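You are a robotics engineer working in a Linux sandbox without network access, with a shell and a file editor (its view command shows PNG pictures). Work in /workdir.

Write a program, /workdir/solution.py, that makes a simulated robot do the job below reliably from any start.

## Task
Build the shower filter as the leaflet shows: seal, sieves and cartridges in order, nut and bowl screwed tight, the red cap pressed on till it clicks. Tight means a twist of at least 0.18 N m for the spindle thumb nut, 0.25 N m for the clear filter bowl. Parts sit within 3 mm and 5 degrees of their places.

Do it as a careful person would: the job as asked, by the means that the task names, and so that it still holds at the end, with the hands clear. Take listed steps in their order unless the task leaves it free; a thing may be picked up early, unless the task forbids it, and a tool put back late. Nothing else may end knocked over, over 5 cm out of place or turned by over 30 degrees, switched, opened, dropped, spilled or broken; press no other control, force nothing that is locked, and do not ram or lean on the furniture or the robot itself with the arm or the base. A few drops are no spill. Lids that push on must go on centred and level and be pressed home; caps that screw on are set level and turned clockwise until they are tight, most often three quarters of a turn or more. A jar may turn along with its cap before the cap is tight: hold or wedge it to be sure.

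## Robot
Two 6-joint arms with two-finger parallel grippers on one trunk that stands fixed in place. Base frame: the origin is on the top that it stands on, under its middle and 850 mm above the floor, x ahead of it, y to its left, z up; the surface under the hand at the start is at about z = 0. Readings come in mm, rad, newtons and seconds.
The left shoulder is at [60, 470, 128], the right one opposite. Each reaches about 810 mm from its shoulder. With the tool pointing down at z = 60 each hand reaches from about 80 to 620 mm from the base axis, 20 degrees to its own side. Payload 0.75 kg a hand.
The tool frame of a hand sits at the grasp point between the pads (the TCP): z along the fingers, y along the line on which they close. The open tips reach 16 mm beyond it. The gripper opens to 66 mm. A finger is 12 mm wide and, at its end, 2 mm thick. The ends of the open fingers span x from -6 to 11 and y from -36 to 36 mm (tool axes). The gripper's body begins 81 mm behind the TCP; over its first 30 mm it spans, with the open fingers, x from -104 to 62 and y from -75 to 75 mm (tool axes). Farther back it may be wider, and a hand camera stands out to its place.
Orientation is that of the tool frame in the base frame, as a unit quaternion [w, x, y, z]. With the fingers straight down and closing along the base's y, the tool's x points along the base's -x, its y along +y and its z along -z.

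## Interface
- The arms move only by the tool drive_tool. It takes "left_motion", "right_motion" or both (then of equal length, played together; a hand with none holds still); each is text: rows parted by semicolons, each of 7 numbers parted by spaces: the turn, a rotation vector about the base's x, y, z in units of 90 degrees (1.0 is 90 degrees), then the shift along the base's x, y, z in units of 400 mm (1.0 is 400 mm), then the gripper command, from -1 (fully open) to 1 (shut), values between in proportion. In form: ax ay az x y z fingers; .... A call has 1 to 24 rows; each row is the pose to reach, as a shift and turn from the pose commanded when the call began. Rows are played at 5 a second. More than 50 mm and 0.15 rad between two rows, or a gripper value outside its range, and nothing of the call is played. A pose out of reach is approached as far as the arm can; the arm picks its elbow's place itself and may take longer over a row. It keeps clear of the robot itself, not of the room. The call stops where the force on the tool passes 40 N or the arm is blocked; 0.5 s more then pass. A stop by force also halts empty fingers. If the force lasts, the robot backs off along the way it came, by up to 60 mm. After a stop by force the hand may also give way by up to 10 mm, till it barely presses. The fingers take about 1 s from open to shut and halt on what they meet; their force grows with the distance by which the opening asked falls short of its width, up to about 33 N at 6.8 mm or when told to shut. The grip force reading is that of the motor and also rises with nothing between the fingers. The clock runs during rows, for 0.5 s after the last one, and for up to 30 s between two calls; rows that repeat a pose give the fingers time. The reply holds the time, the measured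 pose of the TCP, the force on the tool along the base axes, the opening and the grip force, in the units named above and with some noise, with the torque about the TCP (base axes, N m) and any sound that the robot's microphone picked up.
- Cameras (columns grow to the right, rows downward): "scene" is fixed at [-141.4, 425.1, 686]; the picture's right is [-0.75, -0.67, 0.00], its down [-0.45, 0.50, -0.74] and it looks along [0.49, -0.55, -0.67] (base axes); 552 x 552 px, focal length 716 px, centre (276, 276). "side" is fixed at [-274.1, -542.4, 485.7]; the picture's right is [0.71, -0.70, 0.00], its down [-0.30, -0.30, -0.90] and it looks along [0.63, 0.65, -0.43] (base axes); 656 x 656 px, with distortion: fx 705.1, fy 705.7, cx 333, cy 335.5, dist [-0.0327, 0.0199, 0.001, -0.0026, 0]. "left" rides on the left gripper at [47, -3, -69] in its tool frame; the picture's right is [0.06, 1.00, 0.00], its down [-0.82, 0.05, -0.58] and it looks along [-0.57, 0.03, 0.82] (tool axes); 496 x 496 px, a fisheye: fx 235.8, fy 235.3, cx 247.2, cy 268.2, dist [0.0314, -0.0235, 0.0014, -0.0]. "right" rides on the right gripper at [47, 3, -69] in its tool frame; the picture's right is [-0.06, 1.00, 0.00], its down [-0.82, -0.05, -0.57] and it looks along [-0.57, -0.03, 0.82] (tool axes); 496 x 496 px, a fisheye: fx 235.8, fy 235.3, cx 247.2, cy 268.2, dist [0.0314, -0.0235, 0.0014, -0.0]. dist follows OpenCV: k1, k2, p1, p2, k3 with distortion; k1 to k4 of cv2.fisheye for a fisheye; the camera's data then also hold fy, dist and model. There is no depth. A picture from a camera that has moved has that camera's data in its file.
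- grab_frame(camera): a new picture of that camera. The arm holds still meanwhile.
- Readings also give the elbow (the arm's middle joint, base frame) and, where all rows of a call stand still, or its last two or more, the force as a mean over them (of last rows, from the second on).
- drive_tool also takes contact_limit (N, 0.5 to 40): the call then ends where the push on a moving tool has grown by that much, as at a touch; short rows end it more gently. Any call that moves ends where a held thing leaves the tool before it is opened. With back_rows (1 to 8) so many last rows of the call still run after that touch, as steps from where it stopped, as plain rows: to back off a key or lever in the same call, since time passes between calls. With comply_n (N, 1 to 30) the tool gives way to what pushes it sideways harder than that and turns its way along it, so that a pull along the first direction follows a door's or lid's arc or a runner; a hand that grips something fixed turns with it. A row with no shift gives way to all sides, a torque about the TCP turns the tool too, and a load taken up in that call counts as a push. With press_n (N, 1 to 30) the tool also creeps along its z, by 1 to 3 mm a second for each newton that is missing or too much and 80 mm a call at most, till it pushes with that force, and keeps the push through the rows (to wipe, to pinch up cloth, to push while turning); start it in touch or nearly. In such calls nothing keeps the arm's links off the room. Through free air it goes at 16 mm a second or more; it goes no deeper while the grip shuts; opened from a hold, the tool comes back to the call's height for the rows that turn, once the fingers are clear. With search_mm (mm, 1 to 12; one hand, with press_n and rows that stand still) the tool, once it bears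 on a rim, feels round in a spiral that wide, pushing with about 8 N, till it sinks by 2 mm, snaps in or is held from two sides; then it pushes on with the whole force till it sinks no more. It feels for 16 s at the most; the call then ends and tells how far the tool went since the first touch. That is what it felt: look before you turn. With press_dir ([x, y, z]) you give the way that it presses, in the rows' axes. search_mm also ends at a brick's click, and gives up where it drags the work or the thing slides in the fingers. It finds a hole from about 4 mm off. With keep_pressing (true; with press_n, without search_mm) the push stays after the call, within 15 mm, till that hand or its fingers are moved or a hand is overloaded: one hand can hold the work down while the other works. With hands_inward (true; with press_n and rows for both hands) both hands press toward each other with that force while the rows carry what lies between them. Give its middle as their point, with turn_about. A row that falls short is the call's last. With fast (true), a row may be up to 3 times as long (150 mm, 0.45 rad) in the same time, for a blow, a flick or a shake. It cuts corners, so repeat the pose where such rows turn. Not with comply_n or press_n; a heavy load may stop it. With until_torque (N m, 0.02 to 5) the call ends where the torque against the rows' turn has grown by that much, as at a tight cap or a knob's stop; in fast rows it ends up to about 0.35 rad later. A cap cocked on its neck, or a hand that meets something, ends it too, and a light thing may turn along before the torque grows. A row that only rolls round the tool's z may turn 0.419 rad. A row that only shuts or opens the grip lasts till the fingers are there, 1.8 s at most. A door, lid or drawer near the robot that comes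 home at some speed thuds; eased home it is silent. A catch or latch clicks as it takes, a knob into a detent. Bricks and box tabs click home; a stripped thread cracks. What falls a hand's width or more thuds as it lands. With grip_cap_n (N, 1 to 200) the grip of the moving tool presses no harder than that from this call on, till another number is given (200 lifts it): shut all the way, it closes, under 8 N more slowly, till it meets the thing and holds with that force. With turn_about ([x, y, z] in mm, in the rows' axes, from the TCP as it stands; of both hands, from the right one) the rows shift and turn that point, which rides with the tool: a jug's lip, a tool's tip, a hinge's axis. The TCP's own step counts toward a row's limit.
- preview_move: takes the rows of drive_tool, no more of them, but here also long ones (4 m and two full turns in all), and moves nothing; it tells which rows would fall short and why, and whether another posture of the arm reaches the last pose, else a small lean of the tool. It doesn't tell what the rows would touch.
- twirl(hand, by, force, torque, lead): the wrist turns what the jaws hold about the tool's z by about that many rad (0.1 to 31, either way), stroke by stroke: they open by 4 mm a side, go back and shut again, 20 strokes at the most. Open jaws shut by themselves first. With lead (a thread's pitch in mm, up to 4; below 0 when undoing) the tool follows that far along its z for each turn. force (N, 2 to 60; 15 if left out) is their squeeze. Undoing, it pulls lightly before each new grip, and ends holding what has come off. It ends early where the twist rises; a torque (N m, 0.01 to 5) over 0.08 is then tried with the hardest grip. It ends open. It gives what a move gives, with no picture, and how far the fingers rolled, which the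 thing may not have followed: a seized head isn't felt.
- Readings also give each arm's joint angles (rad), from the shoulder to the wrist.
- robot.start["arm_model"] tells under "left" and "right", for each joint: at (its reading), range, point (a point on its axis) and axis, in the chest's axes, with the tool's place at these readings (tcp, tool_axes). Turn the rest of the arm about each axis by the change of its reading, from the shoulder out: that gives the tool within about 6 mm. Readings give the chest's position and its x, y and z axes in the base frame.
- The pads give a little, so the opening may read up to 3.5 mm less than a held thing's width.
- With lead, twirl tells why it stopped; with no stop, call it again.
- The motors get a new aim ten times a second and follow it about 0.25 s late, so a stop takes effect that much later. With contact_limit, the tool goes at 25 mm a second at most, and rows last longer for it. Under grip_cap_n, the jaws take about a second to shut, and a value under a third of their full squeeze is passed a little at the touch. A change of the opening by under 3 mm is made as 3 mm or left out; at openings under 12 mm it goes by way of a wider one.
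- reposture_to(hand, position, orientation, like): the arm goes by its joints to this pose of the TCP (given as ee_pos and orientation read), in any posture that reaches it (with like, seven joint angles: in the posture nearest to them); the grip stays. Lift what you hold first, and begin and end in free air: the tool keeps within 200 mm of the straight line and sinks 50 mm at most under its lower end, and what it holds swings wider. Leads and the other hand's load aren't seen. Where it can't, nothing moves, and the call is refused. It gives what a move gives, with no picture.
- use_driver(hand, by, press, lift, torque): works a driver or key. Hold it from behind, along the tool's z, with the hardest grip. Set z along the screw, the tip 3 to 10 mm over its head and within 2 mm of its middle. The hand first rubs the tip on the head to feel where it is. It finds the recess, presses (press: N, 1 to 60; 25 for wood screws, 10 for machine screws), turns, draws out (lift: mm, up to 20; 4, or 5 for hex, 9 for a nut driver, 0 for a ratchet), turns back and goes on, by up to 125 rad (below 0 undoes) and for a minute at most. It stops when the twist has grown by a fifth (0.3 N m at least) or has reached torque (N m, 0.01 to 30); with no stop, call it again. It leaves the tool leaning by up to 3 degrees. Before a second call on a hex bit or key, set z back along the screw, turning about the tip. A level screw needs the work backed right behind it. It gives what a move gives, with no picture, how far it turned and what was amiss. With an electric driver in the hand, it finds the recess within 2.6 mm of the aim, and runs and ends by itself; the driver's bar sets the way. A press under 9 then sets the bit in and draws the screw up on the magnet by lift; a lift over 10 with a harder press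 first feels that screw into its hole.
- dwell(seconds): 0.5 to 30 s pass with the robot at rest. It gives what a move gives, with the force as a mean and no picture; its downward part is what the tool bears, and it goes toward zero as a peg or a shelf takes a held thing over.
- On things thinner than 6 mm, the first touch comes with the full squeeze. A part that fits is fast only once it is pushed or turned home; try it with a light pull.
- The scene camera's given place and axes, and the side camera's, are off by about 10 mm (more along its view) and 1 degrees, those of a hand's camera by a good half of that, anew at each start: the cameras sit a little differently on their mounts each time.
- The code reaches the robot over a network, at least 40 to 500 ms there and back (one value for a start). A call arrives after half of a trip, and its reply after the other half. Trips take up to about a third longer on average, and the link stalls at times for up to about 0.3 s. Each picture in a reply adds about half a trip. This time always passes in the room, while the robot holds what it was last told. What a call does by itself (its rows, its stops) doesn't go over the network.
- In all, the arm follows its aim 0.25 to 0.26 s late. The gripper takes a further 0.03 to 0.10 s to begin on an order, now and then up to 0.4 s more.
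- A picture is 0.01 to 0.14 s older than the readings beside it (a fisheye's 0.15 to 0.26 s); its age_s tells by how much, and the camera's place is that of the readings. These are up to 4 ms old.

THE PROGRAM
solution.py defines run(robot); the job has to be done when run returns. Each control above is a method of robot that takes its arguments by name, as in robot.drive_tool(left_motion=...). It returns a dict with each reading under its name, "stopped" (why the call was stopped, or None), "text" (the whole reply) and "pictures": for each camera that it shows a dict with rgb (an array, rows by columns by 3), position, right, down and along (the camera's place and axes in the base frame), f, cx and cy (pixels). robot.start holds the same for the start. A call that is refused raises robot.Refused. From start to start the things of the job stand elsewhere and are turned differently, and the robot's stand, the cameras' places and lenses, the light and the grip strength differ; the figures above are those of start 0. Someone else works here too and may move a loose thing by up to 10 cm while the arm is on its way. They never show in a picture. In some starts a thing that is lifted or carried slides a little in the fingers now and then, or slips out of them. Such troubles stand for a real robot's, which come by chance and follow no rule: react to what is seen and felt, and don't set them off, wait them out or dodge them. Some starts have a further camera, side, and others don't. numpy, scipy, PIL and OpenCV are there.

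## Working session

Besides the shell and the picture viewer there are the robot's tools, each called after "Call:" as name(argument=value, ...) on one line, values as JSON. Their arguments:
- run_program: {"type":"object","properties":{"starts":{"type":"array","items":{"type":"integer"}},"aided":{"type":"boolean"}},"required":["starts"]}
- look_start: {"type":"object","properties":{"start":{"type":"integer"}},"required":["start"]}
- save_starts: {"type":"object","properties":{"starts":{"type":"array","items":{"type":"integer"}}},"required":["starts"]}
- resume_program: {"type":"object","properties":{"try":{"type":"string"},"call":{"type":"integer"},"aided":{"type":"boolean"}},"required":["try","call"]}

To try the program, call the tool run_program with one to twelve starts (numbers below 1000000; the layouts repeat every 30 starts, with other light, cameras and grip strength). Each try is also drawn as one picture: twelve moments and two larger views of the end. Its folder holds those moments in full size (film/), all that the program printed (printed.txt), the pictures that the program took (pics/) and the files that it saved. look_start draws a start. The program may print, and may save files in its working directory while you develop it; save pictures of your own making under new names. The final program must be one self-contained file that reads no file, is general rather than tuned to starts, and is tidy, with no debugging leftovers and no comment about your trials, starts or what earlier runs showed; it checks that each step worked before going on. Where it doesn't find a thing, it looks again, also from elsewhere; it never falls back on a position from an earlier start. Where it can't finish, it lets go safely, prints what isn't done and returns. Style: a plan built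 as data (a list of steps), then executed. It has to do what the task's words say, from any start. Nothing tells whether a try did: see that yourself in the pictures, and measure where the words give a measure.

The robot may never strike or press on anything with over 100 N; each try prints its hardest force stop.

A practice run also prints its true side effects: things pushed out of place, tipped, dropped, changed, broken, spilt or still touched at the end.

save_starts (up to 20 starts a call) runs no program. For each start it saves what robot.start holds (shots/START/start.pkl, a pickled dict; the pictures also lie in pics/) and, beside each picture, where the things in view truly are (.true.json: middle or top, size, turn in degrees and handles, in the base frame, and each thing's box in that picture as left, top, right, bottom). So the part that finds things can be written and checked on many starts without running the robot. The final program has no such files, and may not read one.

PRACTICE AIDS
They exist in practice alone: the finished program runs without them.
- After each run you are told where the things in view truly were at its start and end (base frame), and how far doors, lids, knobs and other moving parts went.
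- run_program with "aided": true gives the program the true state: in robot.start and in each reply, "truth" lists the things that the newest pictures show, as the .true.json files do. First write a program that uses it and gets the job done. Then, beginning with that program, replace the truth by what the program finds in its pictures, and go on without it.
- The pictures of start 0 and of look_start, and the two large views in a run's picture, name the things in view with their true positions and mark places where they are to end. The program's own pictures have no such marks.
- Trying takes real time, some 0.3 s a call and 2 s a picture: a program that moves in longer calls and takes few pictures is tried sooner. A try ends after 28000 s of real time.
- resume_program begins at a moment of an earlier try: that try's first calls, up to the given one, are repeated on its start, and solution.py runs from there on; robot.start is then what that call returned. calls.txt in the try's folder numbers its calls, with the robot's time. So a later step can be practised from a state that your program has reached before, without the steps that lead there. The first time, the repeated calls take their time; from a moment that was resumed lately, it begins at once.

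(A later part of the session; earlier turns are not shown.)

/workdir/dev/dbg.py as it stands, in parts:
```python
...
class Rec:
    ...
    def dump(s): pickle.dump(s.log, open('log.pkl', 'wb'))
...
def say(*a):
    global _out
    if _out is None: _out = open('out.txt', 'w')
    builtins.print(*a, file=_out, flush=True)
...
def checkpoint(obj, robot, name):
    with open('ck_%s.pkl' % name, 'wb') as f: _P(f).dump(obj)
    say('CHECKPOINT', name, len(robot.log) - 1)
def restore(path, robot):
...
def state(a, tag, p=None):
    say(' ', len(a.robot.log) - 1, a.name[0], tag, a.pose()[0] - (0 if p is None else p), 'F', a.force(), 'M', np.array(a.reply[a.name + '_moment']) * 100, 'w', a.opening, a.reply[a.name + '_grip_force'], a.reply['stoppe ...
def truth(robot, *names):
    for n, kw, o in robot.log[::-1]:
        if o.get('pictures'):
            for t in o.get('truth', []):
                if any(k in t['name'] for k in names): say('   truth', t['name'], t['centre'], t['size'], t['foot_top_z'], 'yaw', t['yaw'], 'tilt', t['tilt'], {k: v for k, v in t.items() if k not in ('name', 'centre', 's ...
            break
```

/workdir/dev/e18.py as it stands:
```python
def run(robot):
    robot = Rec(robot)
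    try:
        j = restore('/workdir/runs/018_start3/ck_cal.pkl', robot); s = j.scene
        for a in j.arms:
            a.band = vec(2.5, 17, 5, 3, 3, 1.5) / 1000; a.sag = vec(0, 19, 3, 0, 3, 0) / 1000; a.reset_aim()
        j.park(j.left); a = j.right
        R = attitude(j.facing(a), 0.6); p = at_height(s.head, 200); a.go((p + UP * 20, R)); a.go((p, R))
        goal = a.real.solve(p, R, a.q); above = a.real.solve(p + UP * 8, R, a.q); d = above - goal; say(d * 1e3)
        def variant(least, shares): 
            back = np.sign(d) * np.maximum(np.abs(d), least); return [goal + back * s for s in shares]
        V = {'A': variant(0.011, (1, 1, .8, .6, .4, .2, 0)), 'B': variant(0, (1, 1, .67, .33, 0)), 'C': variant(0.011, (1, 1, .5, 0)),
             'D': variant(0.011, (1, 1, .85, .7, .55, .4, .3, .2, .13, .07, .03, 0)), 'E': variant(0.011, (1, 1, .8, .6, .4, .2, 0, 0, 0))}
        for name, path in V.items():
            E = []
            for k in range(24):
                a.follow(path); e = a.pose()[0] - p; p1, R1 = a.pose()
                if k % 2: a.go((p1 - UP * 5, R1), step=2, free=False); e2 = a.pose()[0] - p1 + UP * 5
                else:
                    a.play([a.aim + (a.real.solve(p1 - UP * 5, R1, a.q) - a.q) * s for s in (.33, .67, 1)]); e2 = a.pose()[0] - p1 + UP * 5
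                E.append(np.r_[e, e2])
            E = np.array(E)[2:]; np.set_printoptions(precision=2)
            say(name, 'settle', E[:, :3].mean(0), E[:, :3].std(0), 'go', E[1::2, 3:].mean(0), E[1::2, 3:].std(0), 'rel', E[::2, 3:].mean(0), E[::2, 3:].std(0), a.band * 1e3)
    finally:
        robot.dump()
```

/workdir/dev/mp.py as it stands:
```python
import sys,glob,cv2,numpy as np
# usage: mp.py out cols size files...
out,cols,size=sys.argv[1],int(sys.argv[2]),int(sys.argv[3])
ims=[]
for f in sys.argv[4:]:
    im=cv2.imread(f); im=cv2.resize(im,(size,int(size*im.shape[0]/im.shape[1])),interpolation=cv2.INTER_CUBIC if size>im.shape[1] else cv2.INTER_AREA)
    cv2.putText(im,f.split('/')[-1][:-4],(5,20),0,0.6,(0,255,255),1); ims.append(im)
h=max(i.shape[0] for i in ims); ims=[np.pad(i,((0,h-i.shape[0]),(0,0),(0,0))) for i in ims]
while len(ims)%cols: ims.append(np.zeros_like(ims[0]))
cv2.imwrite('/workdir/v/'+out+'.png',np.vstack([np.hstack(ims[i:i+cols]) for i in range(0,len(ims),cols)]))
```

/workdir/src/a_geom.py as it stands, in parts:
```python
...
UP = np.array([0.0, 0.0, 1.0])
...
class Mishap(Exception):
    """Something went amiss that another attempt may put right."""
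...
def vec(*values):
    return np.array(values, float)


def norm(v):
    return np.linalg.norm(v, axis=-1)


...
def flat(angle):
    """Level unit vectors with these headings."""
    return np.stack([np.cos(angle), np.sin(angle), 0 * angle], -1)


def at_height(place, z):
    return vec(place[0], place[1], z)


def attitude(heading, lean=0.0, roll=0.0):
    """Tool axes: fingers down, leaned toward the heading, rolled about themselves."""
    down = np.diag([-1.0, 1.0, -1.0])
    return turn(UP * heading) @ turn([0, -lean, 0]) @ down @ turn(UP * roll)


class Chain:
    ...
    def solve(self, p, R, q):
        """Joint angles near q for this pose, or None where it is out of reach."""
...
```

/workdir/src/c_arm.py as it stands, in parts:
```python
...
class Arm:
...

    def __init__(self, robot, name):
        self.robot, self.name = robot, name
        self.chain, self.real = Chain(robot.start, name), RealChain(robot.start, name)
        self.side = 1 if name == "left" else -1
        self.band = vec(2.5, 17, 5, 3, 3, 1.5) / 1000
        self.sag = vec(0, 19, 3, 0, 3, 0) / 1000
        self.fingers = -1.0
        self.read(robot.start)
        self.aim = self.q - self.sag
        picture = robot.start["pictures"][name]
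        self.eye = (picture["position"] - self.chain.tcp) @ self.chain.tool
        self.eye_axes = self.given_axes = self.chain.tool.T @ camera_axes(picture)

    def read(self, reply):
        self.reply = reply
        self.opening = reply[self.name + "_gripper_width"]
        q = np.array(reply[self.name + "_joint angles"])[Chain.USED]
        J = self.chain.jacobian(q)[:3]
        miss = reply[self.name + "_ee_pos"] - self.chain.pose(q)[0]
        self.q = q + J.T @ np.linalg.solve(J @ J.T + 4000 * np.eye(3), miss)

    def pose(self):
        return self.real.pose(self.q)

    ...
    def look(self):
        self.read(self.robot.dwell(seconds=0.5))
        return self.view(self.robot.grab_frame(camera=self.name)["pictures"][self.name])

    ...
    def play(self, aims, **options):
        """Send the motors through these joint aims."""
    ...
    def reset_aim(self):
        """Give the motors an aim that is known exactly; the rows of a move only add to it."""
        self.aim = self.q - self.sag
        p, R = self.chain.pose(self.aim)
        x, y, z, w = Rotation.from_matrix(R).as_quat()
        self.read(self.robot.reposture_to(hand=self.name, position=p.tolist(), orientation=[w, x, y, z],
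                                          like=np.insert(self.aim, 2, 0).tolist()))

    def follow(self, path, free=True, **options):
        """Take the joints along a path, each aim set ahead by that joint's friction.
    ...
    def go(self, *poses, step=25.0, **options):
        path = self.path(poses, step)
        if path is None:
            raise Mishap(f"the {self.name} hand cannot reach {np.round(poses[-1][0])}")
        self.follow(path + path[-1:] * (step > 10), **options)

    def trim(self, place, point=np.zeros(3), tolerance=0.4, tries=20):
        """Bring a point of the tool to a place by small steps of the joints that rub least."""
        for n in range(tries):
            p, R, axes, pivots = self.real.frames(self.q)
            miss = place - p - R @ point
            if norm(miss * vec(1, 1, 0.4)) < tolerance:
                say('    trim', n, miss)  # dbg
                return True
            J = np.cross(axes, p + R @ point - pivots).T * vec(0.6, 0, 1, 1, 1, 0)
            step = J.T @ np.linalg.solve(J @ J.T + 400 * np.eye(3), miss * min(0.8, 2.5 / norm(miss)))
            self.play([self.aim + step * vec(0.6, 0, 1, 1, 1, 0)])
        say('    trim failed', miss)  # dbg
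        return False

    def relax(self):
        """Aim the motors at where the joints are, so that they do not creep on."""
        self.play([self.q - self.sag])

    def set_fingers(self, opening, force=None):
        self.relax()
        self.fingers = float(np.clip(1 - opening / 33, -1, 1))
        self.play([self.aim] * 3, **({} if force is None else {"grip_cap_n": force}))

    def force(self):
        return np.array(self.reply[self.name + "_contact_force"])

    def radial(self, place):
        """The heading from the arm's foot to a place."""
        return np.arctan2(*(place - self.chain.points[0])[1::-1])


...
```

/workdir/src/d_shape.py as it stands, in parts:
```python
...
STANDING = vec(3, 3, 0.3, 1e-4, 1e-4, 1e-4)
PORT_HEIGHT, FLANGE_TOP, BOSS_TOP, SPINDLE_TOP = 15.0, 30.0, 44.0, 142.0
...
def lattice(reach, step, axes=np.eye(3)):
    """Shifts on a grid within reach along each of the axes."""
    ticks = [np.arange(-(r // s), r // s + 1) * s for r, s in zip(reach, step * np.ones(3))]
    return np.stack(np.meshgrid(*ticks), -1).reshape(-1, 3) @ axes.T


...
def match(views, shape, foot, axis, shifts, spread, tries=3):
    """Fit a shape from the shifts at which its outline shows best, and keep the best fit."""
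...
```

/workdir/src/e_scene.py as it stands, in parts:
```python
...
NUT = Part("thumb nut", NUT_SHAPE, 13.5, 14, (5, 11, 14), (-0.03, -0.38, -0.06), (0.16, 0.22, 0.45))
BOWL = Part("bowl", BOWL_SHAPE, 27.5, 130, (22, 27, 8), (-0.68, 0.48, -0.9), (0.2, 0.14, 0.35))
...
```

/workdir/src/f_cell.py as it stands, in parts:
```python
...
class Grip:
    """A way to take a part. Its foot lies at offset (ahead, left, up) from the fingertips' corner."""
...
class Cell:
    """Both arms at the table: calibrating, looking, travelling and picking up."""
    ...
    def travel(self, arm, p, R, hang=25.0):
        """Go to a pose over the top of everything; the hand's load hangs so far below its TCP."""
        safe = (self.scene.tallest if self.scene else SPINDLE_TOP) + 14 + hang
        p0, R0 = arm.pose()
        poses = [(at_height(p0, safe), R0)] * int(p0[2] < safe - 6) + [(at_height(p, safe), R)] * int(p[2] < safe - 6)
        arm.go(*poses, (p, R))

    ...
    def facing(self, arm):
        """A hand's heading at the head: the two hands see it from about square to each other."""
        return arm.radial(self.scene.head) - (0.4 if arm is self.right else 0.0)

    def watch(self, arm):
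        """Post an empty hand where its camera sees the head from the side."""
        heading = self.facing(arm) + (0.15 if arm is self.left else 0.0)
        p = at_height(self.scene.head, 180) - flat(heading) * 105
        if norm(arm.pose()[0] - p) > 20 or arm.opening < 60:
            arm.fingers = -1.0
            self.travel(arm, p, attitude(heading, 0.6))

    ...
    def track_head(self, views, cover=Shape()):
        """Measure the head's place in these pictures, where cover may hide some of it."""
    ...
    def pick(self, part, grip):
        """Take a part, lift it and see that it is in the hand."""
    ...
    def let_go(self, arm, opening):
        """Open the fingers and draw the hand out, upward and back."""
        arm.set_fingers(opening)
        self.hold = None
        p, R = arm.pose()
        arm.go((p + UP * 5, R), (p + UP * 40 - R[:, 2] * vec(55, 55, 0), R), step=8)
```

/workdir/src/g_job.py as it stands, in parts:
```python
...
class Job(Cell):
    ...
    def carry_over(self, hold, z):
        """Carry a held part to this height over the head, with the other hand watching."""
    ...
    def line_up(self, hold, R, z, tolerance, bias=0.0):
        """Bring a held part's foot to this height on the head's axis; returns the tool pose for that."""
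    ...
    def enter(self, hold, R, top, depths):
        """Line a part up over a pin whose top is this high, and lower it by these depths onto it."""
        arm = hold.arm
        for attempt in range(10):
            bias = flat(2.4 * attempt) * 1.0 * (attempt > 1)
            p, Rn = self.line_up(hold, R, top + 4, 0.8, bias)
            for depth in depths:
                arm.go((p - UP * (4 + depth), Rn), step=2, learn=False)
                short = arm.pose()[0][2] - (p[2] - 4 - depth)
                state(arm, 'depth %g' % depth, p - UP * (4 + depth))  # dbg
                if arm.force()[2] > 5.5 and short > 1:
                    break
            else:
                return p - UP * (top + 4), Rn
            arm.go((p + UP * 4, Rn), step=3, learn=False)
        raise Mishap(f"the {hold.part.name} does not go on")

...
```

Call:
resume_program(try="018_start3", call=40, aided=false)

```text
start 3: the program ran to its end; ended at 582 s after 245 calls; force stops 0; side effects: none; picture: runs/026_start3/film.png
truly, at the start (base frame, mm): filter head middle [279.0, -63.0, 71.0], turned -94.0 degrees; seal ring middle [266.0, -301.0, 14.0], turned -90.0 degrees; sieve disc middle [337.0, 190.0, 8.0], turned -90.0 degrees; sieve disc middle [337.0, 130.0, 8.0], turned -90.0 degrees; white floss cartridge middle [265.0, 99.0, 15.0], turned -90.0 degrees; black carbon cartridge middle [265.0, 221.0, 15.0], turned -90.0 degrees; orange bead cartridge middle [265.0, 160.0, 15.0], turned -90.0 degrees; spindle thumb nut middle [261.0, -211.0, 11.0], turned -90.0 degrees; clear filter bowl middle [333.0, -216.0, 69.0], turned -90.0 degrees; red vent cap middle [341.0, -301.0, 12.0], turned -90.0 degrees; cartridge tray middle [300.0, 160.0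, 6.0], turned -90.0 degrees; shower filter leaflet middle [550.0, -50.0, 133.0], turned -90.0 degrees; filter parts tray middle [301.0, -256.0, 6.0], turned -90.0 degrees
truly, at the end (base frame, mm): filter head middle [279.0, -63.0, 71.0], turned -94.0 degrees; seal ring middle [266.0, -301.0, 14.0], turned -90.0 degrees; sieve disc middle [337.0, 190.0, 8.0], turned -90.0 degrees; sieve disc middle [337.0, 130.0, 8.0], turned -90.0 degrees; white floss cartridge middle [265.0, 99.0, 15.0], turned -90.0 degrees; black carbon cartridge middle [265.0, 221.0, 15.0], turned -90.0 degrees; orange bead cartridge middle [265.0, 160.0, 15.0], turned -90.0 degrees; spindle thumb nut middle [261.0, -211.0, 11.0], turned -90.0 degrees; clear filter bowl middle [333.0, -216.0, 69.0], turned -90.0 degrees; red vent cap middle [341.0, -301.0, 12.0], turned -90.0 degrees; filter parts tray middle [301.0, -256.0, 6.0], turned -90.0 degrees; shower filter leaflet middle [550.0, -50.0, 133.0], turned -90.0 degrees; cartridge tray middle [300.0, 160.0, 6.0], turned -90.0 degrees
```

```bash
cd /workdir; cat runs/026_start3/out.txt
```

```text
[  0.2  -5.  -21.    7.9  24.2 -12.4]
A settle [ 0.09 -0.02 -0.04] [0.83 0.66 0.76] go [ 0.31 -0.12  0.39] [0.22 0.29 0.51] rel [ 0.45 -0.3   0.09] [0.53 0.53 0.68] [ 2.25 16.75  5.86  2.59  2.11  1.36]
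B settle [ 0.14  0.16 -1.  ] [0.93 0.66 0.91] go [-0.18  0.13 -1.07] [0.33 0.34 0.86] rel [-0.11 -0.05 -0.03] [0.33 0.62 0.85] [ 2.25 16.75  6.63  2.59  2.92  2.65]
C settle [ 0.1  -0.03 -0.05] [0.83 1.29 1.22] go [ 0.37 -0.26 -0.17] [0.25 0.37 0.59] rel [ 0.59 -0.19 -0.7 ] [0.46 0.91 0.88] [ 1.56 16.    6.39  3.76  1.79  3.42]
D settle [-0.01 -0.03  0.01] [0.43 0.59 0.67] go [ 0.13 -0.05  0.44] [0.26 0.47 0.28] rel [0.35 0.04 0.57] [0.41 0.45 0.6 ] [ 2.01 16.09  5.79  2.71  2.03  1.7 ]
E settle [ 0.03  0.07 -0.08] [0.61 0.75 0.78] go [0.38 0.05 0.27] [0.3  0.47 0.58] rel [ 0.22 -0.19  0.72] [0.41 0.69 0.82] [ 1.61 15.76  5.68  3.58  1.44  1.96]
```

```bash
cd /workdir; python3 - <<'E'
s=open('src/c_arm.py').read()
a=s.index('    def trim'); b=s.index('    def relax')
s=s[:a]+'''    def settle(self, p, R, tolerance=0.5):
        """Come to a pose precisely, from above and with every joint sliding as it arrives."""
        goal, above = self.real.solve(p, R, self.q), self.real.solve(p + UP * 8, R, self.q)
        if goal is None or above is None:
            raise Mishap(f"the {self.name} hand cannot reach {np.round(p)}")
        back = np.sign(above - goal) * np.maximum(np.abs(above - goal), 0.011)
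        for attempt in range(10):
            self.follow([goal + back * share for share in self.EASING])
            miss = self.pose()[0] - p
            if norm(miss * vec(1, 1, 0.4)) < tolerance * (1 + attempt / 10):
                break

'''+s[b:]
s=s.replace('''    def __init__(self, robot, name):
        self.robot, self.name''','''    EASING = (1, 1, 0.85, 0.7, 0.55, 0.4, 0.3, 0.2, 0.13, 0.07, 0.03, 0)

    def __init__(self, robot, name):
        self.robot, self.name''')
open('src/c_arm.py','w').write(s)
s=open('src/g_job.py').read().replace('learn=False','free=False')
open('src/g_job.py','w').write(s)
E
cat > dev/e19.py <<'E'
E6 = np.eye(6)[5]
def hold_head(j):
    a, s = j.left, j.scene
    R = attitude(s.ports, 0.9); p = s.head + UP * 25 - flat(s.ports) * 49
    a.fingers = 1 - 40 / 33
    j.travel(a, p + UP * 45 - flat(s.ports) * 35, R); state(a, 'above', p)
    a.settle(p + UP * 12, R, 0.6); a.go((p, R), step=3); state(a, 'at port', p)
    a.set_fingers(0, 200); state(a, 'holding', p); a.look(); truth(j.robot, 'head', 'nut')
def run(robot):
    robot = Rec(robot)
    try:
        j = restore('/workdir/runs/018_start3/ck_nut.pkl', robot); L, a, s = j.left, j.right, j.scene
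        for x in j.arms:
            x.band = vec(2.5, 17, 5, 3, 3, 1.5) / 1000; x.sag = vec(0, 19, 3, 0, 3, 0) / 1000; x.reset_aim()
        s.tallest = 148; del s.places[NUT]
        j.watch(a); hold_head(j)
        j.track_head([a.look(), L.look()])
        R = attitude(a.radial(s.head), 0, -1.2); p = at_height(s.head, 146)
        a.fingers = 1 - 42 / 33
        j.travel(a, p + UP * 35, R); v = a.look()
        say(match([v], NUT.shape, at_height(s.head, 133), UP, lattice((4, 4, 0), 0.6), STANDING * vec(1, 1, 8, 1, 1, 1)), s.head)
        a.settle(p, R); state(a, 'at nut', p)
        for k in range(24):
            if norm((a.pose()[0] - p) * vec(1, 1, 0.6)) > 1.3: a.set_fingers(42); a.settle(p, R); state(a, 'again', p)
            a.set_fingers(0, 9); state(a, 'shut', p); q0 = a.q[5]
            try: a.play([a.aim + E6 * 2.4], until_torque=0.1); stop = False
            except Mishap: stop = True
            state(a, 'rolled %.2f' % (a.q[5] - q0), p)
            if k % 4 == 0 or stop: L.look(); truth(robot, 'head', 'nut')
            if stop: break
            a.set_fingers(40); a.play([a.aim - E6 * (a.q[5] - q0)]); state(a, 'back', p)
        checkpoint(j, robot, 'snug')
        a.set_fingers(0, 200); state(a, 'hard', p); q0 = a.q[5]
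        for k in range(40):
            a.play([a.aim + E6 * 0.02] * 3); state(a, 'creep %.3f lag %.3f' % (a.q[5] - q0, a.aim[5] - a.q[5]), p)
            if k % 4 == 0: L.look(); truth(robot, 'head', 'nut'); state(L, 'left')
            if a.reply['right_moment'][2] > 0.36: break
        a.set_fingers(44); a.go((a.pose()[0] + UP * 40, a.pose()[1])); a.look(); L.look(); truth(robot, 'head', 'nut', 'sieve')
        checkpoint(j, robot, 'tight')
    finally:
        robot.dump()
E
./mk dev/e19.py
```

```text
(no output)
```

Call:
resume_program(try="018_start3", call=524, aided=true)

```text
start 3: the program ran to its end; ended at 1459 s after 199 calls; force stops 0; side effects: sf head is still touched; picture: runs/027_start3/film.png
truly, at the start (base frame, mm): filter head middle [279.0, -63.0, 71.0], turned -94.0 degrees; seal ring middle [266.0, -301.0, 14.0], turned -90.0 degrees; sieve disc middle [337.0, 190.0, 8.0], turned -90.0 degrees; sieve disc middle [337.0, 130.0, 8.0], turned -90.0 degrees; white floss cartridge middle [265.0, 99.0, 15.0], turned -90.0 degrees; black carbon cartridge middle [265.0, 221.0, 15.0], turned -90.0 degrees; orange bead cartridge middle [265.0, 160.0, 15.0], turned -90.0 degrees; spindle thumb nut middle [261.0, -211.0, 11.0], turned -90.0 degrees; clear filter bowl middle [333.0, -216.0, 69.0], turned -90.0 degrees; red vent cap middle [341.0, -301.0, 12.0], turned -90.0 degrees; cartridge tray middle [300.0, 160.0, 6.0], turned -90.0 degrees; shower filter leaflet middle [550.0, -50.0, 133.0], turned -90.0 degrees; filter parts tray middle [301.0, -256.0, 6.0], turned -90.0 degrees
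truly, at the end (base frame, mm): filter head middle [273.0, -62.0, 72.0], turned -100.0 degrees; seal ring middle [272.0, -61.0, 33.0], turned -48.0 degrees; sieve disc middle [273.0, -63.0, 122.0], turned -133.0 degrees; sieve disc middle [272.0, -61.0, 49.0], turned -98.0 degrees; white floss cartridge middle [273.0, -61.0, 64.0], turned -55.0 degrees; black carbon cartridge middle [273.0, -61.0, 86.0], turned -70.0 degrees; orange bead cartridge middle [274.0, -62.0, 107.0], turned -124.0 degrees; spindle thumb nut middle [274.0, -63.0, 133.0], turned -97.0 degrees; clear filter bowl middle [333.0, -216.0, 69.0], turned -90.0 degrees; red vent cap middle [340.0, -301.0, 12.0], turned -90.0 degrees; cartridge tray middle [293.0, 160.0, 6.0], turned -92.0 degrees; filter parts tray middle [300.0, -256.0, 6.0], turned -90.0 degrees; shower filter leaflet middle [550.0, -50.0, 133.0], turned -90.0 degrees
```

```bash
cd /workdir; cat runs/027_start3/out.txt | cut -c1-150
```

```text
  4 l above [ 2.9 35.7 42.9] F [ 1.6 -0.3  1.8] M [ -1.   8. -11.] w 38.9 0.0 
  7 l at port [-0.3 -0.4 -0.2] F [-0.2  0.7  1.6] M [-1.  6. -4.] w 38.9 0.1 
  9 l holding [-0.5  0.5 -1.3] F [-0.3 -1.   0.4] M [-5.  4.  0.] w 23.4 27.8 
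   truth filter head [277.0, -60.0, 71.0] [100.0, 62.0, 142.0] [0.0, 142.0] yaw -94.0 tilt 0 
   truth spindle thumb nut [277.0, -60.0, 140.0] [27.0, 27.0, 14.0] [133.0, 147.0] yaw -74.0 tilt 0 
   head [281.3 -61.2   0.8] moved [-1.4 -0.7  0.8] 0.5
(array([282.8, -61.9, 135.9]), array([-0.,  0.,  1.]), np.float64(0.6071428571428571)) [281.3 -61.2   0. ]
  22 r at nut [-0.4  0.3  0.8] F [0.7 1.6 2.8] M [-7.  9.  2.] w 41.4 0.1 
  24 r shut [0.5 0.3 0.3] F [ 1.7  2.2 -0.1] M [-5. -4.  2.] w 24.5 7.8 
  25 r rolled 2.39 [ 1.  -0.2  0.1] F [ 0.6  1.1 -0.7] M [2. 6. 2.] w 24.5 7.6 
   truth filter head [277.0, -60.0, 71.0] [100.0, 62.0, 142.0] [0.0, 142.0] yaw -94.0 tilt 0 
   truth spindle thumb nut [277.0, -60.0, 140.0] [27.0, 27.0, 14.0] [133.0, 147.0] yaw 150.0 tilt 0 
  30 r back [ 0.2 -1.2  0.2] F [ 0.  -0.5 -0.7] M [ 1. -1.  3.] w 39.6 0.1 
  32 r shut [ 1.1 -1.   0.3] F [-0.5  1.3  0.7] M [18. -9.  0.] w 24.5 6.9 
  33 r rolled 2.39 [ 0.1 -0.9  0.2] F [-0.9  0.8  0.4] M [-2.  1.  5.] w 24.5 7.4 
  36 r back [ 0.1 -1.1  0.6] F [1.6 3.1 1.2] M [-10.   6.   2.] w 39.6 0.1 
  38 r shut [ 0.9 -1.7  0.5] F [2.3 2.  0.7] M [-18.   4.   1.] w 24.5 8.1 
  39 r rolled 2.39 [-0.8 -0.8  0.4] F [0.6 2.5 0.4] M [ 4. -2.  1.] w 24.5 8.1 
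  42 r back [-0.7 -1.3  1. ] F [0.2 1.  0.8] M [-8.  5. -1.] w 39.6 0.0 
  47 r again [ 0.3 -0.3  0.2] F [0.  1.5 0.9] M [-3.  6.  3.] w 42.5 0.1 
  49 r shut [ 0.5 -0.3 -0.8] F [1.1 3.5 0.5] M [ 1.  8. -2.] w 24.5 7.7 
  50 r rolled 2.39 [ 0.5 -0.6 -0.7] F [-1.1 -3.   0.4] M [10. -6.  5.] w 24.5 8.2 
  53 r back [ 0.5 -0.3 -0.5] F [1.2 2.  1.3] M [-10.   4.  -3.] w 39.6 0.0 
  55 r shut [ 0.8 -0.2 -0.4] F [0.3 1.3 1.1] M [-16.   6.   0.] w 24.5 7.6 
  56 r rolled 2.39 [ 0.3 -0.2 -0.6] F [2.8 4.7 1.7] M [-9.  5. -1.] w 24.5 6.6 
   truth filter head [277.0, -60.0, 71.0] [100.0, 62.0, 142.0] [0.0, 142.0] yaw -94.0 tilt 0 
   truth spindle thumb nut [277.0, -60.0, 138.0] [27.0, 27.0, 14.0] [131.0, 145.0] yaw -31.0 tilt 0 
  61 r back [ 0.1 -0.4 -0.4] F [1.5 2.5 0.6] M [-14.   9.  -1.] w 39.6 0.1 
  63 r shut [ 0.6 -0.3 -0.3] F [ 0.1 -1.   0.7] M [ 3.  4. -1.] w 24.5 8.1 
  64 r rolled 2.40 [ 0.3 -0.3 -0.6] F [0.9 1.9 0.5] M [ 3. -1.  1.] w 24.5 8.5 
  67 r back [ 0.8 -0.  -0.5] F [ 1.   1.  -0.1] M [ 1.  0. -1.] w 39.6 0.0 
  69 r shut [ 0.8 -0.2 -0.1] F [-1.2 -1.7  0.3] M [ 4. -3. -3.] w 24.5 7.0 
  70 r rolled 2.40 [ 0.6 -0.  -0.3] F [-2.  -3.2  0.6] M [ 8. -3.  5.] w 24.5 7.7 
  73 r back [ 0.9  0.4 -0.4] F [ 1.1  0.4 -0.7] M [-1.  1.  1.] w 39.6 0.0 
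  75 r shut [ 0.8  0.5 -0.3] F [0.  0.  0.4] M [ 9. -2. -4.] w 24.8 7.2 
  76 r rolled 2.40 [ 1.5 -0.  -0.5] F [0.  0.  1.2] M [-14.   1.   5.] w 24.5 8.0 
  79 r back [ 1.9 -0.1  0.1] F [0.1 0.8 0.5] M [-15.   2.   0.] w 39.6 0.0 
  82 r again [ 0.3  0.4 -0.3] F [-1.  -0.1  1.3] M [-4.  8. -1.] w 42.5 0.0 
  84 r shut [ 0.5  0.6 -0.5] F [-3.2 -2.2  0.2] M [12. -3.  0.] w 24.8 7.4 
  85 r rolled 2.39 [ 0.9  0.2 -0.3] F [ 0.5 -0.2  0.5] M [6. 1. 5.] w 24.5 7.6 
   truth filter head [277.0, -60.0, 71.0] [100.0, 62.0, 142.0] [0.0, 142.0] yaw -94.0 tilt 0 
   truth spindle thumb nut [277.0, -60.0, 136.0] [27.0, 27.0, 14.0] [129.0, 143.0] yaw 150.0 tilt 0 
  90 r back [ 0.8  0.4 -0.8] F [1.3 2.4 0. ] M [-4.  4. -1.] w 39.6 0.0 
  92 r shut [ 1.2  0.5 -1. ] F [0.1 0.  0. ] M [12. -1. -2.] w 24.5 7.6 
  93 r rolled 2.39 [ 1.2 -0.  -1.4] F [1.1 1.8 0.6] M [-1.  2.  3.] w 24.5 7.8 
  96 r back [ 1.2 -0.  -1.5] F [1.2 2.6 0.5] M [-11.   7.  -1.] w 39.6 0.1 
  102 r again [ 0.5 -0.  -0.3] F [0.3 0.5 0.8] M [-12.   3.  -1.] w 42.5 0.0 
  104 r shut [ 0.8  0.1 -0.2] F [0.4 0.  0. ] M [5. 3. 0.] w 24.8 7.7 
  105 r rolled 2.39 [ 0.8  0.1 -0.5] F [1.4 2.6 1.5] M [-11.   4.   4.] w 24.5 7.6 
  108 r back [ 0.8 -0.  -0.3] F [ 0.5 -0.1  0.3] M [-9.  2. -2.] w 39.6 0.1 
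  110 r shut [ 1.3 -0.8 -0. ] F [0.5 2.2 0.3] M [-15.   6.   3.] w 24.5 8.1 
  111 r rolled 2.39 [ 0.1 -0.3 -0.3] F [ 0.7  2.7 -0.3] M [-1.  2.  9.] w 24.5 8.5 
  114 r back [-0.  -0.7 -0.2] F [1.1 0.7 1.5] M [-10.   1.   2.] w 39.6 0.1 
  116 r shut [ 0.7 -1.3 -0. ] F [ 0.3 -1.6  0.5] M [16. -6. -4.] w 24.5 8.2 
  117 r rolled 2.39 [-0.  -0.8  0.1] F [ 0.7  2.5 -0.4] M [-2.  3.  1.] w 24.5 7.9 
   truth filter head [277.0, -61.0, 71.0] [100.0, 62.0, 142.0] [0.0, 143.0] yaw -94.0 tilt 0 
   truth spindle thumb nut [277.0, -61.0, 134.0] [27.0, 27.0, 14.0] [127.0, 142.0] yaw -32.0 tilt 0 
  122 r back [-0.1 -1.   0.4] F [-0.6  0.9 -0.4] M [-4.  0. -1.] w 39.6 0.2 
  124 r shut [ 0.8 -1.   0.3] F [-0.5  0.7  0.1] M [16. -9. -3.] w 24.5 7.2 
  125 r rolled 2.39 [-0.2 -0.6 -0. ] F [ 0.3  1.7 -0.1] M [-3.  4.  6.] w 24.5 7.2 
  128 r back [ 0.8 -0.8  0.7] F [ 0.5 -0.6 -0.7] M [ 6. -8.  1.] w 39.6 0.1 
  130 r shut [ 1.2 -1.4  0.6] F [ 2.1  2.2 -0.5] M [-18.   9.   0.] w 24.5 8.5 
  131 r rolled 2.39 [-0.2 -0.6  0.3] F [ 0.4  2.6 -0.7] M [0. 6. 5.] w 24.5 8.1 
  134 r back [-0.3 -0.7  0.4] F [1.1 1.9 1.1] M [-6.  1.  0.] w 39.6 0.0 
  136 r shut [ 0.4 -1.2  0.8] F [-0.3 -0.8 -0.2] M [25. -7. -2.] w 24.5 8.7 
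  137 r rolled 2.20 [-0.2 -1.2  0.8] F [-1.8 -2.   0. ] M [ 13.  -5. -12.] w 24.8 8.3 stopped in row 18 (right hand): the torque grew by the amount as
   truth filter head [277.0, -61.0, 71.0] [100.0, 62.0, 142.0] [0.0, 143.0] yaw -94.0 tilt 0 
   truth spindle thumb nut [277.0, -61.0, 133.0] [27.0, 27.0, 14.0] [126.0, 140.0] yaw -67.0 tilt 0 
CHECKPOINT snug 139
  141 r hard [-0.2 -1.2  1.1] F [-0.4  0.1 -4.5] M [ -4. -13.   0.] w 24.1 26.7 
  142 r creep 0.009 lag 0.023 [-0.3 -1.2  1.2] F [-0.7 -0.9 -6.2] M [ 8. -5.  9.] w 24.1 26.5 
   truth filter head [277.0, -61.0, 71.0] [100.0, 62.0, 142.0] [0.0, 143.0] yaw -94.0 tilt 0 
   truth spindle thumb nut [277.0, -61.0, 133.0] [27.0, 27.0, 14.0] [126.0, 140.0] yaw -67.0 tilt 0 
  144 l left [285.5 -11.6  24.1] F [ 0.2 -0.5  0.1] M [-1.  1. -8.] w 23.4 28.0 
  145 r creep 0.030 lag 0.022 [-0.5 -1.1  1.3] F [ 0.4 -0.4 -7. ] M [11. -1. 11.] w 24.1 26.6 
  146 r creep 0.047 lag 0.025 [-0.6 -0.7  1.1] F [ 0.5  0.  -5.3] M [12. -2. 11.] w 24.1 26.7 
  147 r creep 0.061 lag 0.031 [-0.8 -0.6  1.1] F [ 0.8  2.9 -5.4] M [-8. -3. 17.] w 24.1 26.9 
  148 r creep 0.088 lag 0.024 [-0.8 -0.6  1.2] F [-2.1 -2.5 -7.7] M [14. -1. 15.] w 24.1 26.6 
   truth filter head [277.0, -61.0, 72.0] [100.0, 62.0, 142.0] [1.0, 143.0] yaw -94.0 tilt 0 
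   truth spindle thumb nut [276.0, -61.0, 134.0] [27.0, 27.0, 14.0] [127.0, 141.0] yaw -71.0 tilt 0 
  150 l left [285.3 -11.7  24.4] F [ 0.7 -0.2  1.2] M [  1.   2. -10.] w 23.4 28.4 
  151 r creep 0.107 lag 0.025 [-0.8 -0.4  1.6] F [-1.9 -2.  -6.1] M [ 6. -1. 11.] w 24.1 26.9 
  152 r creep 0.128 lag 0.024 [-0.7 -0.4  2. ] F [-1.7 -1.8 -6.5] M [ 6. -1. 18.] w 24.1 26.7 
  153 r creep 0.143 lag 0.029 [-0.7 -0.4  2. ] F [ 0.6  0.9 -5. ] M [ 4.  4. 17.] w 24.1 26.7 
  154 r creep 0.166 lag 0.026 [-0.8 -0.4  2. ] F [-1.5 -1.  -5.6] M [ 3.  0. 16.] w 24.1 26.1 
   truth filter head [276.0, -61.0, 72.0] [100.0, 62.0, 142.0] [1.0, 143.0] yaw -95.0 tilt 0 
   truth spindle thumb nut [276.0, -61.0, 134.0] [27.0, 27.0, 14.0] [127.0, 141.0] yaw -75.0 tilt 0 
  156 l left [285.3 -11.6  24.6] F [0.9 0.  0.4] M [-1.  3. -9.] w 23.4 28.5 
  157 r creep 0.182 lag 0.030 [-0.7 -0.4  2. ] F [ 1.6  2.8 -2.7] M [ 6.  5. 18.] w 24.1 26.5 
  158 r creep 0.201 lag 0.031 [-0.7 -0.5  2. ] F [-0.2  0.3 -5.5] M [ 0.  2. 15.] w 24.1 26.5 
  159 r creep 0.220 lag 0.032 [-0.7 -0.5  1.9] F [-0.8  0.5 -4.7] M [ 7.  4. 15.] w 24.1 27.0 
  160 r creep 0.241 lag 0.031 [-0.7 -0.6  2. ] F [-1.4 -0.9 -7. ] M [ 0.  8. 19.] w 24.1 26.5 
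   truth filter head [276.0, -61.0, 72.0] [100.0, 62.0, 142.0] [1.0, 143.0] yaw -96.0 tilt 0 
   truth spindle thumb nut [276.0, -61.0, 134.0] [27.0, 27.0, 14.0] [127.0, 141.0] yaw -79.0 tilt 0 
  162 l left [285.4 -11.5  24.5] F [0.7 0.4 0.7] M [ 1.  3. -8.] w 23.4 28.7 
  163 r creep 0.276 lag 0.016 [-0.6 -0.5  2. ] F [-1.5 -0.6 -5.4] M [6. 7. 6.] w 24.1 26.5 
  164 r creep 0.294 lag 0.018 [-0.6 -0.5  2.1] F [-0.8 -0.2 -7.1] M [3. 3. 6.] w 24.1 27.0 
  165 r creep 0.309 lag 0.023 [-0.6 -0.4  2.1] F [-0.9 -2.1 -4.9] M [4. 5. 9.] w 24.1 26.6 
  166 r creep 0.327 lag 0.025 [-0.4 -0.5  2.3] F [-1.4 -3.7 -5.8] M [ 5.  3. 21.] w 24.1 26.9 
   truth filter head [275.0, -61.0, 72.0] [100.0, 62.0, 142.0] [0.0, 144.0] yaw -100.0 tilt 1 
   truth spindle thumb nut [276.0, -61.0, 134.0] [27.0, 27.0, 14.0] [127.0, 141.0] yaw -84.0 tilt 1 
  168 l left [285.5 -10.9  24.2] F [-0.5  0.7 -0.8] M [ -2.  -5. -10.] w 23.0 28.0 
  169 r creep 0.344 lag 0.028 [-0.3 -0.5  2.5] F [-0.5 -1.7 -4.4] M [ 3.  6. 20.] w 24.1 26.8 
  170 r creep 0.367 lag 0.025 [-0.4 -0.6  2.4] F [ 1.2  0.7 -2.8] M [-5. 10. 18.] w 24.1 26.5 
  171 r creep 0.388 lag 0.024 [-0.4 -0.6  2.4] F [-0.5  0.  -4.2] M [ 2.  8. 25.] w 24.1 26.8 
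  172 r creep 0.404 lag 0.028 [-0.4 -0.7  2.4] F [-0.2 -0.4 -4.8] M [ 4.  2. 28.] w 24.1 26.9 
   truth filter head [275.0, -61.0, 72.0] [100.0, 62.0, 142.0] [0.0, 144.0] yaw -101.0 tilt 2 
   truth spindle thumb nut [276.0, -61.0, 134.0] [27.0, 27.0, 14.0] [126.0, 141.0] yaw -87.0 tilt 2 
  174 l left [285.3 -11.1  24.1] F [ 0.6  1.7 -0.5] M [ -2. -10. -17.] w 23.0 27.1 
  175 r creep 0.423 lag 0.029 [-0.6 -0.7  2.4] F [ 1.9  2.3 -3. ] M [-10.  -4.  27.] w 24.1 27.0 
  176 r creep 0.440 lag 0.032 [-0.6 -0.8  2.4] F [-0.4 -0.9 -5.3] M [-3.  4. 25.] w 24.1 26.7 
  177 r creep 0.459 lag 0.033 [-0.7 -0.8  2.3] F [-0.3  0.8 -4. ] M [ 1.  4. 31.] w 24.1 27.0 
  178 r creep 0.486 lag 0.026 [-0.7 -0.9  2.3] F [ 0.1  1.3 -3.8] M [ 6.  2. 29.] w 24.1 27.1 
   truth filter head [274.0, -61.0, 72.0] [100.0, 62.0, 142.0] [0.0, 144.0] yaw -101.0 tilt 2 
   truth spindle thumb nut [276.0, -61.0, 134.0] [27.0, 27.0, 14.0] [126.0, 141.0] yaw -91.0 tilt 2 
  180 l left [285.2 -11.3  24. ] F [ 0.6  0.5 -0.1] M [  7. -10. -15.] w 23.0 28.2 
  181 r creep 0.501 lag 0.031 [-0.9 -0.9  2.4] F [-0.5 -1.6 -4.5] M [ 2.  7. 28.] w 24.1 26.9 
  182 r creep 0.519 lag 0.033 [-0.8 -0.9  2.5] F [-1.6 -1.  -5.2] M [ 4.  6. 29.] w 24.1 27.1 
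  183 r creep 0.541 lag 0.031 [-0.7 -0.9  2.6] F [-0.3 -1.4 -5.7] M [ 0.  2. 30.] w 24.1 27.4 
  184 r creep 0.562 lag 0.030 [-0.7 -0.9  2.6] F [ 0.  -0.6 -3.5] M [-3.  4. 36.] w 24.5 27.7 
   truth filter head [274.0, -61.0, 72.0] [100.0, 62.0, 142.0] [0.0, 144.0] yaw -101.0 tilt 2 
   truth spindle thumb nut [276.0, -61.0, 134.0] [27.0, 27.0, 14.0] [126.0, 141.0] yaw -95.0 tilt 2 
  186 l left [285.1 -11.5  24. ] F [-0.3  0.4  0.1] M [  0.  -5. -20.] w 23.0 27.9 
  187 r creep 0.582 lag 0.030 [-0.6 -0.9  2.6] F [-0.1 -1.3 -5.1] M [ 9.  1. 34.] w 24.5 27.6 
  188 r creep 0.596 lag 0.036 [-0.6 -0.9  2.7] F [ 0.  -1.6 -4.9] M [-6.  8. 35.] w 24.5 27.0 
  189 r creep 0.616 lag 0.036 [-0.6 -0.9  2.7] F [-0.6  0.4 -4. ] M [-2.  2. 35.] w 24.5 27.7 
  190 r creep 0.637 lag 0.035 [-0.6 -0.9  2.7] F [-0.5 -0.5 -4. ] M [ 2.  0. 37.] w 24.5 27.2 
   truth filter head [274.0, -61.0, 72.0] [100.0, 62.0, 142.0] [0.0, 144.0] yaw -102.0 tilt 2 
   truth spindle thumb nut [276.0, -61.0, 134.0] [27.0, 27.0, 14.0] [126.0, 141.0] yaw -98.0 tilt 2 
  192 l left [285.  -11.5  24. ] F [ 0.7  0.1 -0.2] M [  2.  -2. -21.] w 23.0 28.1 
   truth filter head [273.0, -62.0, 72.0] [100.0, 62.0, 142.0] [0.0, 144.0] yaw -100.0 tilt 1 
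   truth sieve disc [273.0, -63.0, 122.0] [36.0, 36.0, 8.0] [118.0, 127.0] yaw -133.0 tilt 1 
   truth sieve disc [272.0, -61.0, 49.0] [36.0, 36.0, 8.0] [44.0, 53.0] yaw -98.0 tilt 1 
   truth spindle thumb nut [274.0, -63.0, 133.0] [27.0, 27.0, 14.0] [126.0, 141.0] yaw -97.0 tilt 1 
CHECKPOINT tight 199
```

```bash
cd /workdir; ls runs | tail -3; ls runs/027_start3/*.pkl; cat > dev/e20.py <<'E'
E6 = np.eye(6)[5]
BY_BODY = Grip(0.0, 66, 15, (8.7, 0, -85), (46, 55))
def watch(self, arm, away=145):
    heading = self.facing(arm) + (0.15 if arm is self.left else 0.0)
    p = at_height(self.scene.head, 180) - flat(heading) * away
    if norm(arm.pose()[0] - p) > 20 or arm.opening < 60:
        arm.fingers = -1.0
        self.travel(arm, p, attitude(heading, 0.6))
Cell.watch = watch
def run(robot):
    robot = Rec(robot)
    try:
        j = restore('/workdir/runs/027_start3/ck_tight.pkl', robot); L, a, s = j.left, j.right, j.scene
        s.tallest = 142; a.reset_aim()
        j.let_go(L, 44); j.watch(L); j.watch(a); j.track_head([a.look(), L.look()]); truth(robot, 'head')
        hold = j.pick(BOWL, BY_BODY); truth(robot, 'bowl')
        R = j.carry_over(hold, SPINDLE_TOP + 14); truth(robot, 'bowl', 'head')
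        p, R = j.line_up(hold, R, SPINDLE_TOP + 6, 1.5); truth(robot, 'bowl', 'head')
        for drop in (30, 60, 85):
            a.go((p - UP * drop, R), step=6); state(a, 'drop', p - UP * drop)
        p, R = j.line_up(hold, R, BOSS_TOP + 5, 0.8); truth(robot, 'bowl', 'head')
        checkpoint(j, robot, 'overboss')
        for d in (5, 7, 9, 11, 13, 15, 17, 19):
            a.go((p - UP * d, R), step=2, free=False); state(a, 'z %d' % (49 - d), p - UP * d)
            if a.force()[2] > 6 and a.pose()[0][2] - p[2] + d > 1: break
        L.look(); truth(robot, 'bowl', 'head', 'seal')
        a.set_fingers(66); L.look(); truth(robot, 'bowl', 'head', 'seal'); j.hold = None; s.loose.remove(BOWL); del s.places[BOWL]
        checkpoint(j, robot, 'bowlset')
    finally:
        robot.dump()
E
./mk dev/e20.py
```

```text
025_start3
026_start3
027_start3
runs/027_start3/ck_snug.pkl
runs/027_start3/ck_tight.pkl
runs/027_start3/log.pkl
```

Call:
resume_program(try="027_start3", call=723, aided=true)

```text
start 3: the program crashed; ended at 1530 s after 43 calls; force stops 0; side effects: none; picture: runs/028_start3/film.png
truly, at the start (base frame, mm): filter head middle [279.0, -63.0, 71.0], turned -94.0 degrees; seal ring middle [266.0, -301.0, 14.0], turned -90.0 degrees; sieve disc middle [337.0, 190.0, 8.0], turned -90.0 degrees; sieve disc middle [337.0, 130.0, 8.0], turned -90.0 degrees; white floss cartridge middle [265.0, 99.0, 15.0], turned -90.0 degrees; black carbon cartridge middle [265.0, 221.0, 15.0], turned -90.0 degrees; orange bead cartridge middle [265.0, 160.0, 15.0], turned -90.0 degrees; spindle thumb nut middle [261.0, -211.0, 11.0], turned -90.0 degrees; clear filter bowl middle [333.0, -216.0, 69.0], turned -90.0 degrees; red vent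 cap middle [341.0, -301.0, 12.0], turned -90.0 degrees; cartridge tray middle [300.0, 160.0, 6.0], turned -90.0 degrees; shower filter leaflet middle [550.0, -50.0, 133.0], turned -90.0 degrees; filter parts tray middle [301.0, -256.0, 6.0], turned -90.0 degrees
truly, at the end (base frame, mm): filter head middle [271.0, -60.0, 71.0], turned -100.0 degrees; seal ring middle [271.0, -60.0, 33.0], turned -48.0 degrees; sieve disc middle [271.0, -61.0, 122.0], turned -133.0 degrees; sieve disc middle [271.0, -60.0, 48.0], turned -98.0 degrees; white floss cartridge middle [271.0, -60.0, 63.0], turned -55.0 degrees; black carbon cartridge middle [271.0, -60.0, 85.0], turned -70.0 degrees; orange bead cartridge middle [272.0, -60.0, 107.0], turned -124.0 degrees; spindle thumb nut middle [271.0, -60.0, 133.0], turned -97.0 degrees; clear filter bowl middle [333.0, -216.0, 69.0], turned -90.0 degrees; red vent cap middle [340.0, -301.0, 12.0], turned -90.0 degrees; filter parts tray middle [300.0, -256.0, 6.0], turned -90.0 degrees; cartridge tray middle [293.0, 160.0, 6.0], turned -92.0 degrees; shower filter leaflet middle [550.0, -50.0, 133.0], turned -90.0 degrees
Traceback (most recent call last):
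  File "solution.py", line 1224, in run
    hold = j.pick(BOWL, BY_BODY); truth(robot, 'bowl')
  File "solution.py", line 1041, in pick
    arm, p, R = self.approach(part, grip)
                ~~~~~~~~~~~~~^^^^^^^^^^^^
  File "solution.py", line 1037, in approach
    raise Mishap(f"the {part.name} does not show clearly")
<run_path>.Mishap: the bowl does not show clearly
```

```bash
cd /workdir; cat runs/028_start3/out.txt | cut -c1-150; ls runs/028_start3/pics; python3 dev/mp.py m 3 600 $(ls runs/028_start3/pics/*.png | head -6)
```

```text
   head [276.2 -61.3   0.5] moved [-5.2 -0.1  0.5] 0.57
   truth filter head [271.0, -60.0, 71.0] [100.0, 62.0, 142.0] [0.0, 142.0] yaw -100.0 tilt 0 
   find filter head 0.44 [276.3 -59.9   0. ] 6
   find red cap 0.96 [ 346.  -301.1    4. ] 2
   find bowl 0.32 [ 337.2 -215.     4. ] 6
   find bowl 0.63 [ 338.  -216.9    4. ] 6
   find filter head 0.43 [276.3 -60.4   0. ] 6
   find red cap 0.96 [ 346.9 -301.8    0. ] 2
   find bowl 0.3 [ 336.9 -214.8    4. ] 6
   find bowl 0.71 [ 338.2 -216.7    4. ] 2
   find filter head 0.46 [276.2 -60.8   0. ] 6
   find red cap 0.94 [ 346.9 -302.     0. ] 2
   find bowl 0.35 [ 336.2 -214.8    4. ] 6
   find bowl 0.69 [ 338.6 -216.6    4. ] 2
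   find filter head 0.47 [276.4 -60.7   0. ] 6
   find red cap 0.91 [ 346.9 -302.     0. ] 2
   find bowl 0.38 [ 336.8 -214.9    4. ] 6
   find bowl 0.67 [ 338.3 -216.7    4. ] 2
   find filter head 0.49 [276.  -60.1   0. ] 6
   find red cap 0.93 [ 345.9 -301.2    4. ] 2
   find bowl 0.34 [ 332.9 -222.5    4. ] 6
   find bowl 0.7 [ 338.4 -216.4    4. ] 2
   find filter head 0.45 [276.3 -60.5   0. ] 6
   find red cap 0.96 [ 347. -302.    0.] 2
   find bowl 0.32 [ 336.2 -215.     4. ] 6
790_left.json
790_left.png
798_right.json
798_right.png
800_left.json
800_left.png
804_right.json
804_right.png
807_right.json
807_right.png
810_right.json
810_right.png
813_right.json
813_right.png
816_right.json
816_right.png
819_right.json
819_right.png
822_right.json
822_right.png
825_right.json
825_right.png
828_right.json
828_right.png
831_right.json
831_right.png
834_right.json
834_right.png
```

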